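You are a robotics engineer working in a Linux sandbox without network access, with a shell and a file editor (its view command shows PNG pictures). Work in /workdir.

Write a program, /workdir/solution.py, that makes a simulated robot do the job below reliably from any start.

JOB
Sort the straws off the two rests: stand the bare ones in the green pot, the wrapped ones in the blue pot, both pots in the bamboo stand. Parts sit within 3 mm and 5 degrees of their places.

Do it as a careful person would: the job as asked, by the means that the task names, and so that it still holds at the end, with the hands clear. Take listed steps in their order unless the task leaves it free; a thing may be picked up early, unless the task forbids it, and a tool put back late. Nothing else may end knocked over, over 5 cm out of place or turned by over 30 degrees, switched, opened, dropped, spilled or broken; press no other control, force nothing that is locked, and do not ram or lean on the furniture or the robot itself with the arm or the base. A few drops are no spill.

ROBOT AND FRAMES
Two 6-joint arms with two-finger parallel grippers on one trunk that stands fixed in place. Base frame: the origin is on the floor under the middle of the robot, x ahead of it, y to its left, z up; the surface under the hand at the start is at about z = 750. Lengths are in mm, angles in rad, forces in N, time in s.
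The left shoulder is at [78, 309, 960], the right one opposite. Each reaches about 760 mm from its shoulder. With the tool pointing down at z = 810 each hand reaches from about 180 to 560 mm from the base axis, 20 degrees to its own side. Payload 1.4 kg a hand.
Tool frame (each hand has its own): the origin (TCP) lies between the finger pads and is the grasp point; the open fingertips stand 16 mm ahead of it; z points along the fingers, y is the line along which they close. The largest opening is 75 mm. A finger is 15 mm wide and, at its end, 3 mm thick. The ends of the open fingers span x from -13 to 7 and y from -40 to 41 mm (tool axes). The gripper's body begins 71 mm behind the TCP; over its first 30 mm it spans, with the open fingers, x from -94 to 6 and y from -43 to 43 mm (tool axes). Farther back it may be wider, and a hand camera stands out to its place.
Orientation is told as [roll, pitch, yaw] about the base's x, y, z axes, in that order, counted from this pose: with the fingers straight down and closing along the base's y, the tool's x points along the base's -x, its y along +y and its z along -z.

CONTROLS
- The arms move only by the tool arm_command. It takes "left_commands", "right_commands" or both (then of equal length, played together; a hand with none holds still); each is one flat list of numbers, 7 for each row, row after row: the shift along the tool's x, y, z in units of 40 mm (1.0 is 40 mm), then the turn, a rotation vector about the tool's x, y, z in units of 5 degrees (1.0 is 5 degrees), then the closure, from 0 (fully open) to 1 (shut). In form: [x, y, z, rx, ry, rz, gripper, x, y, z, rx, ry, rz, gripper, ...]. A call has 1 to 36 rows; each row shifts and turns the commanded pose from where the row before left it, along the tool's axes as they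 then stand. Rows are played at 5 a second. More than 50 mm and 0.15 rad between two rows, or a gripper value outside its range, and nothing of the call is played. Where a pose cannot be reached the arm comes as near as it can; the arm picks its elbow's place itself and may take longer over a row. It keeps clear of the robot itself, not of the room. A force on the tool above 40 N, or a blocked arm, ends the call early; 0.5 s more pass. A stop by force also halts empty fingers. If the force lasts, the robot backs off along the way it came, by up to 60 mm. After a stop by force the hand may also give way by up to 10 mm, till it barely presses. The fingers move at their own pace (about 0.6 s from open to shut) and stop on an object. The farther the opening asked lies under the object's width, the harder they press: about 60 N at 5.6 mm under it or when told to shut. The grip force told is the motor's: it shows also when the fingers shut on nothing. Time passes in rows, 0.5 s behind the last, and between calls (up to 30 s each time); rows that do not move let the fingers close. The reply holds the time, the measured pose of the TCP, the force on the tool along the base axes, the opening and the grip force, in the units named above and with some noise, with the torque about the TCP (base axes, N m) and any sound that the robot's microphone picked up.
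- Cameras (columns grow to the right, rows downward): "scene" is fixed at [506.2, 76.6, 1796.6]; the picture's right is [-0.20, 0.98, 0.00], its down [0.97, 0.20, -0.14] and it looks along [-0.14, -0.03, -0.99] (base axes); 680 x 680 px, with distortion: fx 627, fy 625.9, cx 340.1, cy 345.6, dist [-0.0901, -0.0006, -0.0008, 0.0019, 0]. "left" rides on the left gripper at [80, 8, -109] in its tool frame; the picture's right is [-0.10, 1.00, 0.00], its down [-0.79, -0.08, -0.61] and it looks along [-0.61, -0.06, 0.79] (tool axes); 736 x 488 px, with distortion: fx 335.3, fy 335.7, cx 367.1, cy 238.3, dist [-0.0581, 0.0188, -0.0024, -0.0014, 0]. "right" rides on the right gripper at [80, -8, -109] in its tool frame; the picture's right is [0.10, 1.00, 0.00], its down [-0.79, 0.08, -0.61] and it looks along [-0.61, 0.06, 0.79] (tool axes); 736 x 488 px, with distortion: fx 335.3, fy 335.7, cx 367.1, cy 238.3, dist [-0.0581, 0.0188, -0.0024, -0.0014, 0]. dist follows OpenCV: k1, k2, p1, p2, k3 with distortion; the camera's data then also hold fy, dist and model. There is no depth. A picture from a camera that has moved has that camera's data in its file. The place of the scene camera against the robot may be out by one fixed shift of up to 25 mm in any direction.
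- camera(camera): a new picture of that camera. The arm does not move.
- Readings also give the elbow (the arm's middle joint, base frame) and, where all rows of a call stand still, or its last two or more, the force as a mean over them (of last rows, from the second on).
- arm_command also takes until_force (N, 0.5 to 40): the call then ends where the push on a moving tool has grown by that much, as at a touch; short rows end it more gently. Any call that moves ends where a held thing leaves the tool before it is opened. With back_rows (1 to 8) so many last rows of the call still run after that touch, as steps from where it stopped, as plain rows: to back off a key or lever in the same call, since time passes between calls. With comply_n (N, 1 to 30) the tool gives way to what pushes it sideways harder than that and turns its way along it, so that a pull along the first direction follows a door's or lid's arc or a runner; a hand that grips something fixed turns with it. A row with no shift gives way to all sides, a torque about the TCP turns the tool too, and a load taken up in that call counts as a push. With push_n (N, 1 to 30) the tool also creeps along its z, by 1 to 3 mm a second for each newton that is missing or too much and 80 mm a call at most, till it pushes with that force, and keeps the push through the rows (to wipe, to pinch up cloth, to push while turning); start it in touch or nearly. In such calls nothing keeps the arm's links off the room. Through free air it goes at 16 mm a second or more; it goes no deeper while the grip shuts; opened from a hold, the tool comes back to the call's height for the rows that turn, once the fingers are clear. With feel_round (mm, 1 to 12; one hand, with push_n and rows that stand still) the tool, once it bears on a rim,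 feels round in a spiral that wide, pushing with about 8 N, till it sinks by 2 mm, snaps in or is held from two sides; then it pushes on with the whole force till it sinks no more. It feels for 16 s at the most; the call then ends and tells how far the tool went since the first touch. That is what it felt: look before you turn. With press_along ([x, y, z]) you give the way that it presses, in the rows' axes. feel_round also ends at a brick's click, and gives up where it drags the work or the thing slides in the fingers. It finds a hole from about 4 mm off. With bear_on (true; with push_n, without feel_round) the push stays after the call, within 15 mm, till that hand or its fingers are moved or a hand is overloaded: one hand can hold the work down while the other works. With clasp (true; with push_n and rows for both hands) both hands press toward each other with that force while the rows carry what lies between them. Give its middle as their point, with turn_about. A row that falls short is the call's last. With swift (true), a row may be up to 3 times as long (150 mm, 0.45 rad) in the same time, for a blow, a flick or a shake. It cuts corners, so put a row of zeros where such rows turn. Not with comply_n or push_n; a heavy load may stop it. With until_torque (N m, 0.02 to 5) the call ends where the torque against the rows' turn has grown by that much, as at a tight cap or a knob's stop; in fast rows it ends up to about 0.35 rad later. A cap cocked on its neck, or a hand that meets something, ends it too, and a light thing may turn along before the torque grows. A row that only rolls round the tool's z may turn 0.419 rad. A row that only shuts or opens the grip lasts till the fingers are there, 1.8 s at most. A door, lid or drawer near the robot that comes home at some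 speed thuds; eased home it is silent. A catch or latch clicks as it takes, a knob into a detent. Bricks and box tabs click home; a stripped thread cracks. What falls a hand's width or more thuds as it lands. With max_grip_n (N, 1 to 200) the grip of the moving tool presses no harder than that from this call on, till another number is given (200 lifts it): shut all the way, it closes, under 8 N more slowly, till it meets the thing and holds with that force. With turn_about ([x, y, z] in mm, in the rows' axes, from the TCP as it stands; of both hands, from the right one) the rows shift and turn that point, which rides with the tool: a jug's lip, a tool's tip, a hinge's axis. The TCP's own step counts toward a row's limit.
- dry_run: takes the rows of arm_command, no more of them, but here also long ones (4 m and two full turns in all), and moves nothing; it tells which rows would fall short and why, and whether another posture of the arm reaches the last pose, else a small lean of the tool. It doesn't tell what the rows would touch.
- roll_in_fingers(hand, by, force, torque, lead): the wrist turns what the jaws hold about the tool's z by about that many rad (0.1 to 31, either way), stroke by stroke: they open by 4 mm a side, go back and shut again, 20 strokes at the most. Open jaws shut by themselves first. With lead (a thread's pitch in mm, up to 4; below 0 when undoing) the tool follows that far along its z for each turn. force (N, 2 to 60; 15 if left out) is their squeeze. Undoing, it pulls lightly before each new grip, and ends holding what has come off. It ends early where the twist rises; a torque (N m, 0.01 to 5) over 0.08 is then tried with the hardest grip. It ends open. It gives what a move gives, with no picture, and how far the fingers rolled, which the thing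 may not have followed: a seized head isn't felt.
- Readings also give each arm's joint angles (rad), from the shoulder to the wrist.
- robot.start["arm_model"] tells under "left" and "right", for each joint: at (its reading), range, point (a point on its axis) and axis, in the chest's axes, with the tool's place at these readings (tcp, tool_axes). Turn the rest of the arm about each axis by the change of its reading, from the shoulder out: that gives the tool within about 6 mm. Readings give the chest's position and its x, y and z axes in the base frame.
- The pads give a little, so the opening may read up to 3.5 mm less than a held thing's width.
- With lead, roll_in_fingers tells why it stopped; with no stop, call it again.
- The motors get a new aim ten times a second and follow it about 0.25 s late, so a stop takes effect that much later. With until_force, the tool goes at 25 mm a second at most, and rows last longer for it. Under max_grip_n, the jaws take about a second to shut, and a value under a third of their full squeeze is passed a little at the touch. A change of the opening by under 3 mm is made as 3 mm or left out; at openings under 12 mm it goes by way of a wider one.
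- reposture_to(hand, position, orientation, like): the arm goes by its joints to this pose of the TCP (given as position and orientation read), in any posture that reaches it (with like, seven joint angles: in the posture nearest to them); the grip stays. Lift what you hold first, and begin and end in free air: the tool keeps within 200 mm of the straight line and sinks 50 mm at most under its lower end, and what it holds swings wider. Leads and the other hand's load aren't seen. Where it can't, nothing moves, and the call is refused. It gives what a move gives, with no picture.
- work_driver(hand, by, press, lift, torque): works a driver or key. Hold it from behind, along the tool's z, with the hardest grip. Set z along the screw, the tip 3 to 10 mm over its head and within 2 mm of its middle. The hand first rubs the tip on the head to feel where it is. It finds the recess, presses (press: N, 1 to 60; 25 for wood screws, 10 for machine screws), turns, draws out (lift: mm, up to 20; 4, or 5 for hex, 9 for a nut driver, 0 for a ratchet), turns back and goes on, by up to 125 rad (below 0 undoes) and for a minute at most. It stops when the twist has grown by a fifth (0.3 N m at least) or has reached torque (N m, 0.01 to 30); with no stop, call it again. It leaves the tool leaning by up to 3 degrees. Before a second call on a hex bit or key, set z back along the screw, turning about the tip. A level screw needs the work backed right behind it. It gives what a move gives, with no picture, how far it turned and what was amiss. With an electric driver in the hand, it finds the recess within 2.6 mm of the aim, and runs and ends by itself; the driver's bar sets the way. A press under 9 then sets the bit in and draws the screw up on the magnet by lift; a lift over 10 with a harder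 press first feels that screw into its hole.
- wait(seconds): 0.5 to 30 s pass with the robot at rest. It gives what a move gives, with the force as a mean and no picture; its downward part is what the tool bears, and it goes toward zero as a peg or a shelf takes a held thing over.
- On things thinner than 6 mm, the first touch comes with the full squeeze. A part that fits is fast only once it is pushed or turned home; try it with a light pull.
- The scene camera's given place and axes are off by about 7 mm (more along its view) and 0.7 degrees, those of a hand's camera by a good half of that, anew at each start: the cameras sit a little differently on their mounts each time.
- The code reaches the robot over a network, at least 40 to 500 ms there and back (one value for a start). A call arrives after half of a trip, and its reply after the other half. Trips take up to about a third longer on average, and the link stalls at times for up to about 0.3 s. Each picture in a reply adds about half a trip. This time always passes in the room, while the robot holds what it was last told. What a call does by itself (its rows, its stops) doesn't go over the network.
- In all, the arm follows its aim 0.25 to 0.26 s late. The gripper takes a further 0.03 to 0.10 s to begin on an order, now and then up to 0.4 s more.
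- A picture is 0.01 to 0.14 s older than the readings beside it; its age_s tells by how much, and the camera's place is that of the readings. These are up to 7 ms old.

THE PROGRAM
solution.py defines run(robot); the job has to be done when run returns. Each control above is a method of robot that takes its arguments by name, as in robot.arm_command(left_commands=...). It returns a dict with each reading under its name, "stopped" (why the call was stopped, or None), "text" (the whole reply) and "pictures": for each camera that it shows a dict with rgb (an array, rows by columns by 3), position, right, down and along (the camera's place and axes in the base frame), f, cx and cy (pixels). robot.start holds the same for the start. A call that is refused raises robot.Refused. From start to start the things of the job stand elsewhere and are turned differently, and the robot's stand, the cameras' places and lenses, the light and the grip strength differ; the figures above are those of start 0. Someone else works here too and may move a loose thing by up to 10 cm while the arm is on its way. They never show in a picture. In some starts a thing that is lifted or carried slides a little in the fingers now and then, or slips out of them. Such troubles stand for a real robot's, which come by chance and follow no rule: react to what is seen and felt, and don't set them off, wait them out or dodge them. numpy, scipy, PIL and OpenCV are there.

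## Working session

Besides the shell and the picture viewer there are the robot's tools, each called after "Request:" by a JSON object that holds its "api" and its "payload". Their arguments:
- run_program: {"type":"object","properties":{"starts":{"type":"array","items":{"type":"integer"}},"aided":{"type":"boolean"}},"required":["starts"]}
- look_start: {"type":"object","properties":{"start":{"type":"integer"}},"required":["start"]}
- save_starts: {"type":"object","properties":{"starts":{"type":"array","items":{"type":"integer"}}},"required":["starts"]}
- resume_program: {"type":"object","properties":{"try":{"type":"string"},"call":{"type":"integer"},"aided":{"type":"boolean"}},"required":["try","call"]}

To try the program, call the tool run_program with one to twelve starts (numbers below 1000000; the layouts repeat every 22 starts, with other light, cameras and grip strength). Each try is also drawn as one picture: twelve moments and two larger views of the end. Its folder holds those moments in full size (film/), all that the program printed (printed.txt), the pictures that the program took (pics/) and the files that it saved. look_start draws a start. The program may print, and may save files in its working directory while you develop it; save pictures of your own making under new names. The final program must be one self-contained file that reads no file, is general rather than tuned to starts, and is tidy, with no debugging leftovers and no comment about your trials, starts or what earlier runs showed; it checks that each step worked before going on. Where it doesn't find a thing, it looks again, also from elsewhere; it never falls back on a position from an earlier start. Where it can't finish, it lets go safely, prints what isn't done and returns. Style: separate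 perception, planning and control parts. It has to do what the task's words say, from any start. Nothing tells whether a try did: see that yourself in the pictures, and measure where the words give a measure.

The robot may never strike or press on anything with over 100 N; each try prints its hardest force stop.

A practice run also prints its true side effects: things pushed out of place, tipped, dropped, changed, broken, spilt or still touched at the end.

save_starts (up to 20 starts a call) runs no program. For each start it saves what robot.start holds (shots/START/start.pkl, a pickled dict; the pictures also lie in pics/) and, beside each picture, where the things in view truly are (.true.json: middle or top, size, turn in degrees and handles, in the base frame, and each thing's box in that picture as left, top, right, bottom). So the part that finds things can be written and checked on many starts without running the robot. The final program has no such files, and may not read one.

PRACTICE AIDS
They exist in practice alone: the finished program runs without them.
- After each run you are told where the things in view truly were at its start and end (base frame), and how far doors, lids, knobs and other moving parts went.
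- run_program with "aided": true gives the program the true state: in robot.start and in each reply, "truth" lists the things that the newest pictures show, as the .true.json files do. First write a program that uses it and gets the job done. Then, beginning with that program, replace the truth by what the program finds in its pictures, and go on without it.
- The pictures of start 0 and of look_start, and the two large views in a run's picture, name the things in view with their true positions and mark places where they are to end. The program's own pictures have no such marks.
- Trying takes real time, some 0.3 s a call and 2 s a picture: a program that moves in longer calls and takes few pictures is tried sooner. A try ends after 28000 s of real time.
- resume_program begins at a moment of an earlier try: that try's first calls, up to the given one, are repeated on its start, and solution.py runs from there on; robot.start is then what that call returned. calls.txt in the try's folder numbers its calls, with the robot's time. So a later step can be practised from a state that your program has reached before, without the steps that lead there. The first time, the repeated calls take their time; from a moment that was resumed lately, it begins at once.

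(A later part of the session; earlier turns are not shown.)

```bash
cd /workdir/runs; cut -c1-230 008_start1/dev.txt | head -120
```

```text
  found stand [468.  -38.6 750. ]
  found rest [ 505.9 -359.5  750. ]
  found rest [436.1 202.  750. ]
  found pot [698.5 -67.3 750. ]
  found pot [644.2  61.9 750. ]
SORT 33 left bare straw drop 38  t=11
  36 left rest=1.00 bare_straw=1.00 lean -21.6 true-est [-7.9  5.3 -0.6] tilt 90/90.0
  shut 40 6.5 8.7
  43 left *bare_straw=0.85 lean -3.1 true-est [-7.5  9.5 24.4] tilt 0/3.4
  44 right green_pot=1.00 lean -0.1 true-est [-5.1  7.5 24.9] tilt 0/0.4 true-est [-5.5  8.3 -0.2] tilt 0/0.0
SORT 47 left bare straw drop 38  t=12
  49 left rest=1.00 bare_straw=1.00 lean -2.0 true-est [-16.1   5.5  -0.8] tilt 90/90.0
  shut 53 6.5 8.9
  56 left *bare_straw=0.95 lean -1.4 true-est [-6.1  9.4 16. ] tilt 0/1.1
  57 right green_pot=0.99 *bare_straw=0.90 lean -0.1 true-est [-5.   8.5 16.2] tilt 0/0.2 true-est [-5.6  8.5 -0.2] tilt 0/0.0
SORT 60 left bare straw drop 38  t=13
  62 left rest=1.00 bare_straw=1.00 lean 9.6 true-est [-1.7  5.6 -0.8] tilt 90/90.0
  shut 66 5.9 23.1
  69 left *bare_straw=0.91 lean -2.0 true-est [-5.8  9.6 30.6] tilt 0/1.2
  70 right green_pot=1.00 *bare_straw=0.70 lean -1.2 true-est [-5.1  9.  30.7] tilt 0/0.4 true-est [-5.7  8.5 -0.2] tilt 0/0.0
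SORT 73 left bare straw drop 38  t=14
  75 left rest=1.00 bare_straw=1.00 lean -16.7 true-est [-12.5   5.7   0.1] tilt 90/90.0
  shut 80 6.2 12.2
  83 left *bare_straw=0.95 lean -1.2 true-est [-6.5  9.  20.9] tilt 1/0.4
  84 right green_pot=0.95 *bare_straw=0.90 lean 0.0 true-est [-5.5  8.2 21.1] tilt 1/0.9 true-est [-5.9  8.6 -0.2] tilt 0/0.0
SORT 87 right bare straw drop 38  t=15
  90 right rest=1.00 bare_straw=1.00 lean -1.4 true-est [-9.7  4.3 -0.7] tilt 90/90.0
  shut 94 6.5 8.0
  97 right *bare_straw=0.90 lean -0.6 true-est [-5.4  6.3 18.1] tilt 6/5.9
  98 left green_pot=0.92 bare_straw=0.38 *bare_straw=1.00 lean 0.2 true-est [-2.6  7.4 17.9] tilt 6/6.8 true-est [-5.9  8.8 -0.2] tilt 0/0.0
SORT 101 right bare straw drop 38  t=16
  103 right rest=1.00 bare_straw=1.00 lean -11.8 true-est [-0.1  7.6 -0.6] tilt 90/90.0
  shut 107 6.5 8.6
  110 right *bare_straw=0.85 lean 1.5 true-est [-2.5  7.6 28.9] tilt 7/7.4
  111 left green_pot=0.92 bare_straw=0.38 *bare_straw=0.83 lean 2.0 true-est [-1.2  8.1 28.8] tilt 7/7.9 true-est [-5.5  9.  -0.2] tilt 0/0.0
  113 right *bare_straw=0.81 lean 1.3 true-est [-6.3  7.4 -4.4] tilt 6/6.0
  114 left green_pot=0.92 bare_straw=0.44 *bare_straw=0.93 lean 1.7 true-est [-5.3  7.8 -4.5] tilt 6/6.3 true-est [-5.4  8.9 -0.2] tilt 0/0.0
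SORT 117 right bare straw drop 44  t=18
  119 right rest=0.64 bare_straw=1.00 lean -9.4 true-est [-8.5  4.9 -0.7] tilt 90/90.0
  shut 127 6.5 11.3
  130 right *bare_straw=0.80 lean 5.7 true-est [-5.1  8.9 22.1] tilt 6/7.0
  131 left green_pot=0.84 *bare_straw=0.92 lean 5.6 true-est [-4.1  9.4 22. ] tilt 6/6.9 true-est [-5.3  8.9 -0.2] tilt 0/0.0
STOCK 134
  cands False [('8.7', array([434., 172.])), ('8.0', array([ 510., -378.])), ('7.3', array([410., 266.]))]
  stray 142 bare straw [524.  172.1 759.9] False true-est [ 176.  -223.1   91.1] tilt 17/90.0
  stray 147 bare straw [ 509.5 -376.7  752. ] False true-est [173.5 297.7  98. ] tilt 18/85.8
  stray 152 bare straw [410.2 260.8 780.7] False true-est [ 289.8 -311.8   70.3] tilt 17/89.4
  cands True [('4.4', array([504., 216.])), ('3.3', array([454., 214.])), ('2.7', array([ 572., -350.]))]
  stock 5 {False: 0, True: 0}
SORT 152 right wrapped straw drop 44  t=29
  155 right rest=1.00 wrapped_straw=1.00 lean -30.2 true-est [ 4.2  8.2 -0.3] tilt 90/90.0
  shut 159 6.5 39.4
  162 right *wrapped_straw=0.73 lean 14.9 true-est [ 0.3  9.8 -2.9] tilt 3/5.4
  163 left blue_pot=1.00 *wrapped_straw=0.80 lean 11.1 true-est [-3.8  6.9 -3.2] tilt 3/1.6 true-est [-7.3  7.8 -0.2] tilt 0/0.0
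SORT 166 right wrapped straw drop 50  t=30
  168 right rest=1.00 wrapped_straw=1.00 lean -21.7 true-est [ 1.1  7.6 -0.3] tilt 90/90.0
  shut 172 6.5 39.9
  175 right *wrapped_straw=0.95 lean 16.8 true-est [ 0.9 13.1  0.1] tilt 7/12.4
  176 left blue_pot=0.97 lean 10.6 true-est [-5.7  8.3  0. ] tilt 7/6.1 true-est [-7.1  7.7 -0.2] tilt 0/0.0
SORT 179 right wrapped straw drop 62  t=31
  181 right rest=0.66 wrapped_straw=0.97 lean -62.0 true-est [ 5.3  7.8 -0.3] tilt 90/89.9
  shut 185 6.5 42.0
  188 right *wrapped_straw=0.43 lean 20.1 true-est [-5.6  6.   0. ] tilt 1/0.4
  189 left blue_pot=0.96 *wrapped_straw=0.80 lean 20.3 true-est [-5.2  6.3  0. ] tilt 1/0.6 true-est [-7.   7.5 -0.2] tilt 0/0.0
SORT 192 left wrapped straw drop 38  t=32
  195 left rest=1.00 wrapped_straw=1.00 lean 43.6 true-est [-3.1  5.6 -0.3] tilt 90/90.0
  shut 200 6.5 22.9
  203 left *wrapped_straw=0.95 lean 4.8 true-est [ 0.8  5.  -2.3] tilt 7/11.6
  204 right blue_pot=0.90 lean -0.9 true-est [-5.7  8.1 -2.2] tilt 7/5.8 true-est [-7.2  7.9 -0.2] tilt 0/0.0
SORT 207 left wrapped straw drop 38  t=33
  209 left rest=1.00 wrapped_straw=1.00 lean 36.3 true-est [-9.1  5.8 -0.4] tilt 90/90.0
   # 211 None ['the left forearm leant on something, up to 8 N']
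   # 212 None ['the left forearm leant on something, up to 15 N']
   # 213 None ['the left forearm leant on something, up to 17 N']
   # 214 None ['the left forearm leant on something, up to 20 N']
   # 215 None ['the left forearm leant on something, up to 22 N']
   # 216 None ['the left forearm leant on something, up to 29 N']
   # 217 None ['the left forearm leant on something, up to 34 N', 'hardest press of base, trunk or arm so far: 34 N']
   # 218 None ['the left forearm leant on something, up to 37 N', 'hardest press of base, trunk or arm so far: 37 N']
   # 219 stopped in row 3 (left hand): the arm was blocked (forearm on something outside); the commanded pose is now the measured one ['the left forearm leant on something, up to 43 N', 'hardest press of base, trunk or arm so far:
TROUBLE 219 the left arm stopped: stopped in row 3 (left hand): the arm was blocked (forearm on something outside); the commanded pose is now the measured one
RECOVER 219
   # 220 None ['hardest press of base, trunk or arm so far: 42 N', 'stops so far: 1']
STOCK 220
   # 221 None ['hardest press of base, trunk or arm so far: 42 N', 'stops so far: 1']
   # 222 None ['hardest press of base, trunk or arm so far: 42 N', 'stops so far: 1']
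  cands False [('8.7', array([434., 172.])), ('7.0', array([ 560., -334.])), ('7.0', array([364., 218.]))]
   # 224 None ['hardest press of base, trunk or arm so far: 42 N', 'stops so far: 1']
   # 226 None ['hardest press of base, trunk or arm so far: 42 N', 'stops so far: 1']
   # 228 None ['hardest press of base, trunk or arm so far: 42 N', 'stops so far: 1']
  stray 228 bare straw [523.9 171.9 759.9] False true-est [ 176.1 -222.9   91.1] tilt 17/90.0
   # 229 None ['hardest press of base, trunk or arm so far: 42 N', 'stops so far: 1']
   # 231 None ['hardest press of base, trunk or arm so far: 42 N', 'stops so far: 1']
   # 233 None ['hardest press of base, trunk or arm so far: 42 N', 'stops so far: 1']
  stray 233 bare straw [ 559.7 -345.3  745.6] False true-est [123.3 266.3 104.4] tilt 18/87.8
  cands True [('6.1', array([504., 216.])), ('5.2', array([ 568., -330.])), ('4.3', array([ 410., -354.]))]
  stock 1 {False: 0, True: 0}
SORT 233 left wrapped straw drop 38  t=41
   # 234 None ['hardest press of base, trunk or arm so far: 42 N', 'stops so far: 1']
   # 235 None ['hardest press of base, trunk or arm so far: 42 N', 'stops so far: 1']
  236 left rest=1.00 wrapped_straw=1.00 lean 35.5 true-est [-7.8  5.6 -0.4] tilt 90/90.0
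   # 237 None ['hardest press of base, trunk or arm so far: 42 N', 'stops so far: 1']
   # 238 None ['the left forearm leant on something, up to 5 N', 'hardest press of base, trunk or arm so far: 42 N', 'stops so far: 1']
   # 239 None ['hardest press of base, trunk or arm so far: 42 N', 'stops so far: 1']
   # 240 None ['hardest press of base, trunk or arm so far: 42 N', 'stops so far: 1']
  shut 240 7.0 7.9
   # 241 None ['hardest press of base, trunk or arm so far: 42 N', 'stops so far: 1']
   # 242 None ['hardest press of base, trunk or arm so far: 42 N', 'stops so far: 1']
  243 left *wrapped_straw=0.95 lean 4.5 true-est [ 0.3  6.  -4.1] tilt 7/11.0
  244 right blue_pot=0.88 lean -0.2 true-est [-4.9  8.8 -4. ] tilt 7/6.3 true-est [-6.1  6.9 -0.2] tilt 0/0.0
   # 245 None ['hardest press of base, trunk or arm so far: 42 N', 'stops so far: 1']
   # 246 None ['hardest press of base, trunk or arm so far: 42 N', 'stops so far: 1']
   # 247 None ['hardest press of base, trunk or arm so far: 42 N', 'stops so far: 1']
STOCK 247
   # 248 None ['hardest press of base, trunk or arm so far: 42 N', 'stops so far: 1']
   # 249 None ['hardest press of base, trunk or arm so far: 42 N', 'stops so far: 1']
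  cands False [('7.9', array([494., 194.])), ('7.6', array([364., 224.])), ('7.0', array([ 560., -334.]))]
   # 251 None ['hardest press of base, trunk or arm so far: 42 N', 'stops so far: 1']
   # 253 None ['hardest press of base, trunk or arm so far: 42 N', 'stops so far: 1']
   # 255 None ['hardest press of base, trunk or arm so far: 42 N', 'stops so far: 1']
```

```bash
cd /workdir; ls; ls dev dev/src runs; wc -l dev/src/*.py dev/*.py; cat dev/src/1_geometry.py dev/src/2_models.py
```

```text
dev
pics
runs
shots
solution.py
start0
view
dev:
ba.py
base.py
build.py
e1.py
e2.py
e3.py
e4.py
e5.py
e6.py
e7.py
e8.py
e9.py
ed.py
em.py
em2.py
ff.py
fz.py
geo.py
harness.py
kin0.py
lib.py
lv.py
mont.py
res1.pkl
res2.pkl
src
t1.py
t2.py
t3.py
t4.py
t5.py
t6.py
trk.py
v.py
x1.py
z.py

dev/src:
1_geometry.py
2_models.py
3_perception.py
4_planning.py
5_control.py
6_task.py

runs:
003_start19
004_start0
005_start0
005_start14
005_start8
006_start15
007_start1
007_start2
007_start21
007_start3
007_start4
007_start9
008_start1
008_start11
   188 dev/src/1_geometry.py
   270 dev/src/2_models.py
   456 dev/src/3_perception.py
   426 dev/src/4_planning.py
   104 dev/src/5_control.py
   465 dev/src/6_task.py
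    38 dev/ba.py
    72 dev/base.py
     5 dev/build.py
    24 dev/e1.py
    35 dev/e2.py
    56 dev/e3.py
    61 dev/e4.py
   111 dev/e5.py
   140 dev/e6.py
    36 dev/e7.py
    74 dev/e8.py
   110 dev/e9.py
     3 dev/ed.py
    33 dev/em.py
    35 dev/em2.py
    74 dev/ff.py
    11 dev/fz.py
    13 dev/geo.py
    65 dev/harness.py
    27 dev/kin0.py
    38 dev/lib.py
    19 dev/lv.py
    13 dev/mont.py
    12 dev/t1.py
    30 dev/t2.py
    32 dev/t3.py
    26 dev/t4.py
    13 dev/t5.py
    11 dev/t6.py
   180 dev/trk.py
     7 dev/v.py
    75 dev/x1.py
    20 dev/z.py
  3408 total
"""Sort straws into two pots and stand the pots in the bamboo stand.

The parts of the file, in order: geometry, models of the things, perception,
planning, control and the task. Lengths are in mm and angles in rad.
"""
import collections
import contextlib
import functools
import itertools

import cv2
import numpy as np
from scipy.ndimage import gaussian_filter1d, map_coordinates, maximum_filter1d
from scipy.spatial import ConvexHull
from scipy.spatial.transform import Rotation

# ============================================================================
# Geometry: poses, convex shapes and the arms' kinematics
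# ============================================================================

TABLE = 750.0
DEG = np.pi / 180
UP = np.array([0.0, 0.0, 1.0])
HANDS = ("left", "right")
SIDE = {"left": 1, "right": -1}
TOOL_DOWN = np.diag([-1.0, 1.0, -1.0, 1.0])
FULL_OPENING = 75.0
JOINT_LOW = np.array([-2.583, -1.536, 0.52, -1.536, 0.035, -2.059])  # the elbow stays a little bent
JOINT_HIGH = np.array([3.019, 2.059, 3.054, 1.536, 3.107, 2.059])


def unit(vector):
    return vector / (np.linalg.norm(vector, axis=-1, keepdims=True) + 1e-12)


def shift(x=0.0, y=0.0, z=0.0):
    pose = np.eye(4)
    pose[:3, 3] = x, y, z
    return pose


def turn(axis, angle):
    i, j = {"x": (1, 2), "y": (2, 0), "z": (0, 1)}[axis]
    pose = np.eye(4)
    pose[i, i] = pose[j, j] = np.cos(angle)
    pose[j, i] = np.sin(angle)
    pose[i, j] = -pose[j, i]
    return pose


def inverse(pose):
    result = np.eye(4)
    result[:3, :3] = pose[:3, :3].T
    result[:3, 3] = -pose[:3, :3].T @ pose[:3, 3]
    return result


def apply(pose, points):
    return np.asarray(points, float) @ pose[:3, :3].T + pose[:3, 3]


def from_twist(twist):
    """The pose given by a rotation vector and a shift."""
    pose = shift(*twist[3:])
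    pose[:3, :3] = Rotation.from_rotvec(twist[:3]).as_matrix()
    return pose


def to_twist(pose):
    return np.r_[Rotation.from_matrix(pose[:3, :3]).as_rotvec(), pose[:3, 3]]


def from_axes(axes, origin):
    pose = shift(*origin)
    pose[:3, :3] = Rotation.from_matrix(np.transpose(axes)).as_matrix()
    return pose


def between(first, second, share):
    return first @ from_twist(to_twist(inverse(first) @ second) * share)


def tool_pose(point, heading, pitch):
    """Fingers down at pitch 0, level along the heading at a quarter turn."""
    return shift(*point) @ turn("z", heading) @ turn("y", -pitch) @ TOOL_DOWN


def bearing(vector):
    return np.arctan2(vector[1], vector[0])


def box(xs, ys, zs):
    return np.array(list(itertools.product(xs, ys, zs)), float)


def ring(radius, height, angles):
    return np.stack([radius * np.cos(angles), radius * np.sin(angles), np.full(len(angles), height)], 1)


def rings(*levels):
    """Corners of a round shape about z, from (radius, height) pairs."""
    return np.vstack([ring(radius, height, np.arange(16) * np.pi / 8) for radius, height in levels])


class Convex:
    """A convex solid, kept as its corners and its bounding planes."""

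    def __init__(self, corners):
        self.corners = np.asarray(corners, float)
        self.planes = np.unique(ConvexHull(self.corners).equations.round(5), axis=0)

    def heights(self, points):
        return points @ self.planes[:, :3].T + self.planes[:, 3]

    def distance(self, points):
        """Never more than the true distance; negative inside."""
        return self.heights(points).max(-1)

    def blocks(self, points, eye, margin):
        """Which lines of sight from the eye to the points cross the solid, grown by the margin."""
        start = self.heights(eye) - margin
        slope = self.heights(points) - margin - start
        crossing = -start / np.where(abs(slope) < 1e-9, 1e-9, slope)
        enter = np.where(slope < 0, crossing, 0).max(-1)
        leave = np.where(slope >= 0, crossing, 1).min(-1)
        return np.maximum(enter, 0) < np.minimum(leave, 1)


# What the readings miss, with its spread: joint offsets, place and tilt of the arm's base,
# sag of three joints, link lengths, and a remainder at the tool that changes with the posture.
OFFSET, BASE, SAG, LINK, REMAINDER = slice(0, 6), slice(6, 11), slice(11, 14), slice(14, 17), slice(17, 23)
ERROR_SPREAD = np.r_[np.array([0.5, 1.5, 3.5, 2.0, 1.2, 2.5]) * DEG, 12, 5, 5, 0.3 * DEG, 0.7 * DEG,
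                     np.array([0.7, 0.7, 0.5]) * DEG, 1.5, 1.5, 1.5, np.full(3, 0.15 * DEG), np.full(3, 0.6)]
NO_ERROR = np.zeros(len(ERROR_SPREAD))


def arm_base(side):
    return np.array([60.0, 300.0 * side, 960.0])


def arm_frames(side, joints, error=NO_ERROR):
    """Frames of the shoulder, the elbow, the wrist and the tool."""
    levers = np.sin(np.cumsum(joints[1:4]))
    q = joints + error[OFFSET]
    q[1:4] += error[SAG] * levers
    base, link = error[BASE], error[LINK]
    shoulder = (shift(*(arm_base(side) + base[:3])) @ turn("x", base[3]) @ turn("y", base[4])
                @ turn("z", -side * q[0]) @ shift(20) @ turn("y", q[1]))
    elbow = shoulder @ shift(z=264 + link[0]) @ turn("y", q[2] - np.pi / 2)
    wrist = elbow @ shift(245 + link[1], 0, 60) @ turn("y", q[3] - np.pi / 2)
    tool = (wrist @ shift(z=-74) @ turn("x", side * (q[4] - np.pi / 2)) @ turn("z", side * q[5])
            @ shift(-44, 0, link[2] - 166.3) @ TOOL_DOWN)
    if error[REMAINDER].any():
        tool = tool @ from_twist(error[REMAINDER])
    return shoulder, elbow, wrist, tool


def ideal_joints(side, pose):
    """Joint angles of an arm without errors for a tool pose, or None beyond its reach."""
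    centre = apply(pose, [-44, 0, -166.3]) - arm_base(side)
    azimuth = bearing(centre)
    wrist = turn("z", -azimuth) @ pose @ TOOL_DOWN
    pitch = np.arctan2(wrist[0, 2], wrist[2, 2])
    out = np.hypot(centre[0], centre[1]) - 20 + 74 * np.sin(pitch)
    rise = centre[2] + 74 * np.cos(pitch)
    upper, fore, span = 264.0, np.hypot(245, 60), np.hypot(out, rise)
    if not 50 < span < upper + fore:
        return None
    shoulder = np.arctan2(out, rise) - np.arccos((upper ** 2 + span ** 2 - fore ** 2) / (2 * upper * span))
    elbow = np.arccos((span ** 2 - upper ** 2 - fore ** 2) / (2 * upper * fore)) + np.arctan2(60, 245)
    return np.array([-side * azimuth, shoulder, elbow, pitch + np.pi - shoulder - elbow,
                     np.pi / 2 - side * np.arcsin(np.clip(wrist[1, 2], -1, 1)),
                     side * np.arctan2(wrist[1, 0], wrist[1, 1])])


def solve_joints(side, pose, error, margin=0.06):
    """Joint readings at which the tool truly has the pose, or None outside the joints' range."""
    aim = shift(*-error[BASE][:3]) @ pose
    for _ in range(3):
        joints = ideal_joints(side, aim)
        if joints is None:
            return None
        joints = joints - error[OFFSET]
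        aim = pose @ inverse(arm_frames(side, joints, error)[3]) @ aim
    inside = (joints > JOINT_LOW + margin).all() and (joints < JOINT_HIGH - margin).all()
    return joints if inside else None


# ============================================================================
# Models of the things: their solids, and the edges that they show in a picture
# ============================================================================

GREY, WHITE, GREEN, BLUE = range(4)  # picture channels in which edges are sought


def edge_rows(points, tangents, brighter, channel):
    """One row for each edge point: place, direction, way to the brighter side, channel."""
    columns = [np.broadcast_to(column, points.shape) for column in (points, tangents, brighter)]
    return np.hstack(columns + [np.full((len(points), 1), channel)])


def line_edge(start, end, count, brighter, channel=GREY):
    start, end = np.array(start, float), np.array(end, float)
    points = start + (np.arange(count)[:, None] + 0.5) / count * (end - start)
    return edge_rows(points, unit(end - start), np.array(brighter, float), channel)


def arc_edge(centre, radius, angles, outward, upward, channel=GREY):
    out = ring(1.0, 0.0, angles)
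    return edge_rows(centre + radius * out, np.cross(UP, out), outward * out + upward * UP, channel)


class Body:
    """Something rigid whose pose in its parent's frame is estimated."""

    size = 6
    parts = ()

    def __init__(self, name, state, parent=None):
        self.name, self.state, self.parent = name, state, parent

    @property
    def pose(self):
        return self.state if self.parent is None else self.parent.pose @ self.state

    @property
    def place(self):
        return self.pose[:3, 3]

    @property
    def axis(self):
        return self.pose[:3, 2]

    def lineage(self):
        return [self] + ([] if self.parent is None else self.parent.lineage())

    def moved(self, state, step):
        pose = shift(*(state[:3, 3] + step[3:]))
        pose[:3, :3] = Rotation.from_rotvec(step[:3]).as_matrix() @ state[:3, :3]
        return pose

    def motion(self):
        """The body's turn and shift, along the world's axes, for a unit step of each of its unknowns."""
        return np.eye(6) if self.parent is None else np.kron(np.eye(2), self.parent.pose[:3, :3])

    def edges(self, eye):
        return np.zeros((0, 10))

    def distance(self, points):
        local = apply(inverse(self.pose), points)
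        return np.min([part.distance(local) for part in self.parts], axis=0)


class Stand(Body):
    """The bamboo block; x runs along it."""

    HALF_LENGTH, HALF_WIDTH, HEIGHT = 124.9, 51.8, 30.0
    HOLE_OFFSET, HOLE_RADIUS, HOLE_FLOOR = 62.4, 32.4, 8.0
    PATTERN_HEIGHT, PATTERN_TURNS = HEIGHT, np.arange(0, 180, 4) * DEG
    parts = (Convex(box((-HALF_LENGTH, HALF_LENGTH), (-HALF_WIDTH, HALF_WIDTH), (0, HEIGHT))),)

    def holes(self):
        """Middles of the two holes' floors, from right to left."""
        holes = apply(self.pose, [[way * self.HOLE_OFFSET, 0, self.HOLE_FLOOR] for way in (-1, 1)])
        return holes[np.argsort(holes[:, 1])]

    def edges(self, eye):
        x, y, z = self.HALF_LENGTH, self.HALF_WIDTH, self.HEIGHT
        rows = []
        for way in (-1, 1):
            rows += [line_edge([5 - x, way * y, z], [x - 5, way * y, z], 24, [0, -way, 0]),
                     line_edge([way * x, 5 - y, z], [way * x, y - 5, z], 12, [-way, 0, 0]),
                     arc_edge([way * self.HOLE_OFFSET, 0, z], self.HOLE_RADIUS, np.arange(24) * np.pi / 12, 1, 0)]
        return np.vstack(rows)

    @classmethod
    def pattern(cls, x, y):
        """Brightness from above, and where it counts."""
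        outside = np.maximum(abs(x) - cls.HALF_LENGTH, abs(y) - cls.HALF_WIDTH)
        hole = np.hypot(abs(x) - cls.HOLE_OFFSET, y) < cls.HOLE_RADIUS
        return (outside < 0) * (1 - 0.45 * hole), outside < 14


class Rest(Body):
    """A plate with two notched ribs; the straws lie along its y."""

    HALF_X, HALF_Y, PLATE = 94.9, 84.9, 5.7
    RIB_OFFSET, RIB_HALF, RIB_TOP = 65.0, 3.9, 22.0
    NOTCHES, STRAW_HEIGHT = 31.0 * (np.arange(6) - 2.5), 21.8
    PATTERN_HEIGHT, PATTERN_TURNS = 10.0, np.arange(0, 180, 4) * DEG
    parts = (Convex(box((-HALF_X, HALF_X), (-HALF_Y, HALF_Y), (0, PLATE))),
             Convex(box((-HALF_X, HALF_X), (RIB_OFFSET - RIB_HALF, RIB_OFFSET + RIB_HALF), (0, RIB_TOP))),
             Convex(box((-HALF_X, HALF_X), (-RIB_OFFSET - RIB_HALF, RIB_HALF - RIB_OFFSET), (0, RIB_TOP))))

    def notch_pose(self, notch, drawn=0.0):
        """The pose in the rest of a straw that lies in that notch, shifted along itself."""
        return shift(notch, drawn, self.STRAW_HEIGHT) @ turn("x", np.pi / 2)

    def edges(self, eye):
        x, y, z = self.HALF_X, self.HALF_Y, self.PLATE
        rows = []
        for way in (-1, 1):
            if way * eye[0] < x:
                rows.append(line_edge([way * x, -50, z], [way * x, 50, z], 10, [-way, 0, 0]))
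            if way * eye[1] < y + 0.3 * eye[2]:
                rows.append(line_edge([8 - x, way * y, z], [x - 8, way * y, z], 22, [0, -way, 0]))
            for tooth, flank in itertools.product(self.NOTCHES[1:] - 15.5, (-1, 1)):
                rib = way * self.RIB_OFFSET + flank * self.RIB_HALF
                rows.append(line_edge([tooth - 7, rib, self.RIB_TOP], [tooth + 7, rib, self.RIB_TOP], 2, [0, -flank, 0]))
        points = np.vstack(rows)
        shaded = self.parts[1].blocks(points[:, :3], eye, 1.5) | self.parts[2].blocks(points[:, :3], eye, 1.5)
        return points[~shaded | (points[:, 2] > z)]

    @classmethod
    def pattern(cls, x, y):
        outside = np.maximum(abs(x) - cls.HALF_X, abs(y) - cls.HALF_Y)
        notch = abs(x[..., None] - cls.NOTCHES).min(-1) < 8
        rib = abs(abs(y) - cls.RIB_OFFSET) < cls.RIB_HALF
        return (outside < 0) * (1 + 0.4 * rib), (outside < 14) & ~notch


class Pot(Body):
    """A tapered paper pot; its origin is the middle of its foot."""

    FOOT_RADIUS, TOP_RADIUS, RIM_RADIUS, HEIGHT, FLOOR = 28.06, 40.2, 41.2, 148.4, 4.0
    BAND = (9.4, 135.7)
    PATTERN_HEIGHT, PATTERN_TURNS = HEIGHT, (0.0,)
    parts = (Convex(rings((FOOT_RADIUS, 0), (RIM_RADIUS, HEIGHT))),)

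    def __init__(self, name, state, parent=None):
        super().__init__(name, state, parent)
        self.colour, self.straws = None, []
        self.tried, self.sets = False, 0
        self.squeeze = 1.0  # how far a grip flattens it along its y

    @classmethod
    def radius(cls, height):
        return cls.FOOT_RADIUS + (cls.TOP_RADIUS - cls.FOOT_RADIUS) * height / cls.HEIGHT

    def edges(self, eye):
        scale = np.array([1, self.squeeze, 1])
        eye = eye / scale
        facing, ratio = bearing(eye), self.radius(eye[2]) / np.hypot(eye[0], eye[1])
        rows = [np.zeros((0, 10))]
        if self.colour is not None and ratio < 0.7:
            half = np.arccos(ratio)
            for out in ring(1.0, 0.0, facing + np.array([-half, half])):
                low, high = (out * self.radius(z) + z * UP for z in (15, 128))
                rows.append(line_edge(low, high, 14, -out, self.colour))
            angles = facing + np.linspace(-0.7, 0.7, 10) * half
            for height, upward in zip(self.BAND, (1, -1)):
                if abs(eye[2] - height) < 2 * np.hypot(eye[0], eye[1]):
                    rows.append(arc_edge(height * UP, self.radius(height), angles, 0, upward, self.colour))
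        if eye[2] > self.HEIGHT + 30:
            angles = facing + np.pi + np.linspace(-1, 1, 32) * (1.3 if eye[2] < 600 else 3.04)
            rows.append(arc_edge(self.HEIGHT * UP, self.RIM_RADIUS, angles, -1, 0, WHITE))
        return np.vstack(rows) * np.r_[scale, np.ones(7)]

    @classmethod
    def pattern(cls, x, y):
        outside = np.hypot(x, y) - cls.RIM_RADIUS
        return (outside < 0) * (1 + 0.5 * (outside > -5)), (outside < 12) & (outside > -18)


class Sheaf(Body):
    """The room that straws standing in a pot may take up above its rim."""

    def __init__(self, pot, *newcomers):
        super().__init__("sheaf", pot.pose)
        self.top = pot.FLOOR + max(2 * straw.half for straw in [*pot.straws, *newcomers])
        radius = pot.RIM_RADIUS + 0.36 * (self.top - pot.HEIGHT)
        self.parts = (Convex(rings((pot.RIM_RADIUS, pot.HEIGHT), (radius, self.top - 12), (radius - 8, self.top))),)


class Straw(Body):
    """A bare (black) or wrapped (white) straw along its own z."""

    def __init__(self, wrapped, state, parent=None):
        super().__init__("wrapped straw" if wrapped else "bare straw", state, parent)
        self.wrapped = wrapped
        self.sign, self.channel = (1, WHITE) if wrapped else (-1, GREY)  # brighter or darker than its ground
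        self.radius, self.half = (3.9, 110.0) if wrapped else (3.4, 100.0)
        self.parts = (Convex(rings((self.radius, -self.half), (self.radius, self.half))),)

    def ends(self):
        return apply(self.pose, [-self.half * UP, self.half * UP])

    def edges(self, eye):
        across = unit(np.cross(UP, eye))
        reach = 56 if isinstance(self.parent, Rest) and not self.wrapped else self.half - 14
        count = int(reach / np.clip(np.linalg.norm(eye) / 60, 3, 7))
        return np.vstack([line_edge(out * self.radius - reach * UP, out * self.radius + reach * UP,
                                    count, -self.sign * out, self.channel) for out in (across, -across)])


class Fingers(Body):
    """The outline of the fully open fingers, from which a hand camera's mount is measured."""

    # Stretches of one finger's outline (x, y beyond its pad, z), points on each, way to the background.
    OUTLINE = (((5.4, -0.2, 14.7), (5.8, 2.7, 15.4), 2, (0, 0, 1)),
               ((5.8, 2.7, 15.4), (5.9, 7.6, -12.0), 8, (0, 1, 0)),
               ((5.9, 7.6, -12.0), (6.0, 22.1, -46.9), 12, (0, 1, 0)),
               ((1.0, 0.1, 15.2), (-5.4, 0.1, 14.8), 2, (0, -1, 0)),
               ((-5.4, 0.1, 14.8), (-19.4, 0.2, -0.7), 8, (0, -1, 0)),
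               ((-19.4, 0.2, -0.7), (-49.2, 2.4, -32.6), 8, (0, -1, 0)))

    def edges(self, eye):
        pad = np.array([0, FULL_OPENING / 2, 0])
        return np.vstack([line_edge((pad + start) * mirror, (pad + end) * mirror, count, mirror * way)
                          for start, end, count, way in self.OUTLINE
                          for mirror in np.array([[1, 1, 1], [1, -1, 1]])])


class Hand(Body):
    """A gripper on its arm; the unknowns are the errors of the arm's readings."""

    size = len(ERROR_SPREAD)
    # One finger in two convex pieces (x, y beyond its pad, z).
    FINGER = (np.vstack([box((6.5, -8), (0, 3), (16,)), box((6.5, -31), (0, 8), (-12,))]),
              np.vstack([box((6.5, -31), (0, 8), (-12,)), box((6.5, -52), (0, 17), (-33,)),
                         box((6.5, -92), (0, 26), (-54, -66))]))
    BODY = Convex(box((8, -96), (-52, 52), (-55, -82)))
    MOTORS = Convex(box((-12, -76), (-32, 32), (-82, -200)))
    LENS = Convex(apply(shift(80, 0, -109) @ turn("y", -37.6 * DEG), box((-12, 12), (-21, 21), (-22, 1))))
    STALK = Convex(box((-12, 80), (-12, 12), (-124, -112)))
    UPPER_ARM = Convex(box((-40, 40), (-45, 45), (-30, 300)))
    FOREARM = Convex(box((-35, 285), (-45, 45), (-35, 100)))
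    WRIST = Convex(box((-45, 45), (-45, 45), (-110, 35)))

    def __init__(self, name):
        super().__init__(name, NO_ERROR)
        self.side, self.joints, self.opening = SIDE[name], None, FULL_OPENING

    @property
    def pose(self):
        return arm_frames(self.side, self.joints, self.state)[3]

    @property
    def parts(self):
        return self.fingers(self.opening) + [self.BODY, self.MOTORS, self.LENS, self.STALK]

    @classmethod
    def fingers(cls, opening):
        return [Convex((piece + [0, opening / 2, 0]) * [1, way, 1]) for piece in cls.FINGER for way in (1, -1)]

    def links(self, joints):
        """The arm's links, each as a pose and a solid."""
        return list(zip(arm_frames(self.side, joints, self.state), (self.UPPER_ARM, self.FOREARM, self.WRIST)))

    def moved(self, state, step):
        return state + step

    def motion(self):
        pose, steps = self.pose, np.diag(ERROR_SPREAD * 1e-3)
        twists = [to_twist(inverse(pose) @ arm_frames(self.side, self.joints, self.state + step)[3]) for step in steps]
        return np.kron(np.eye(2), pose[:3, :3]) @ np.transpose(twists) / np.diag(steps)
```

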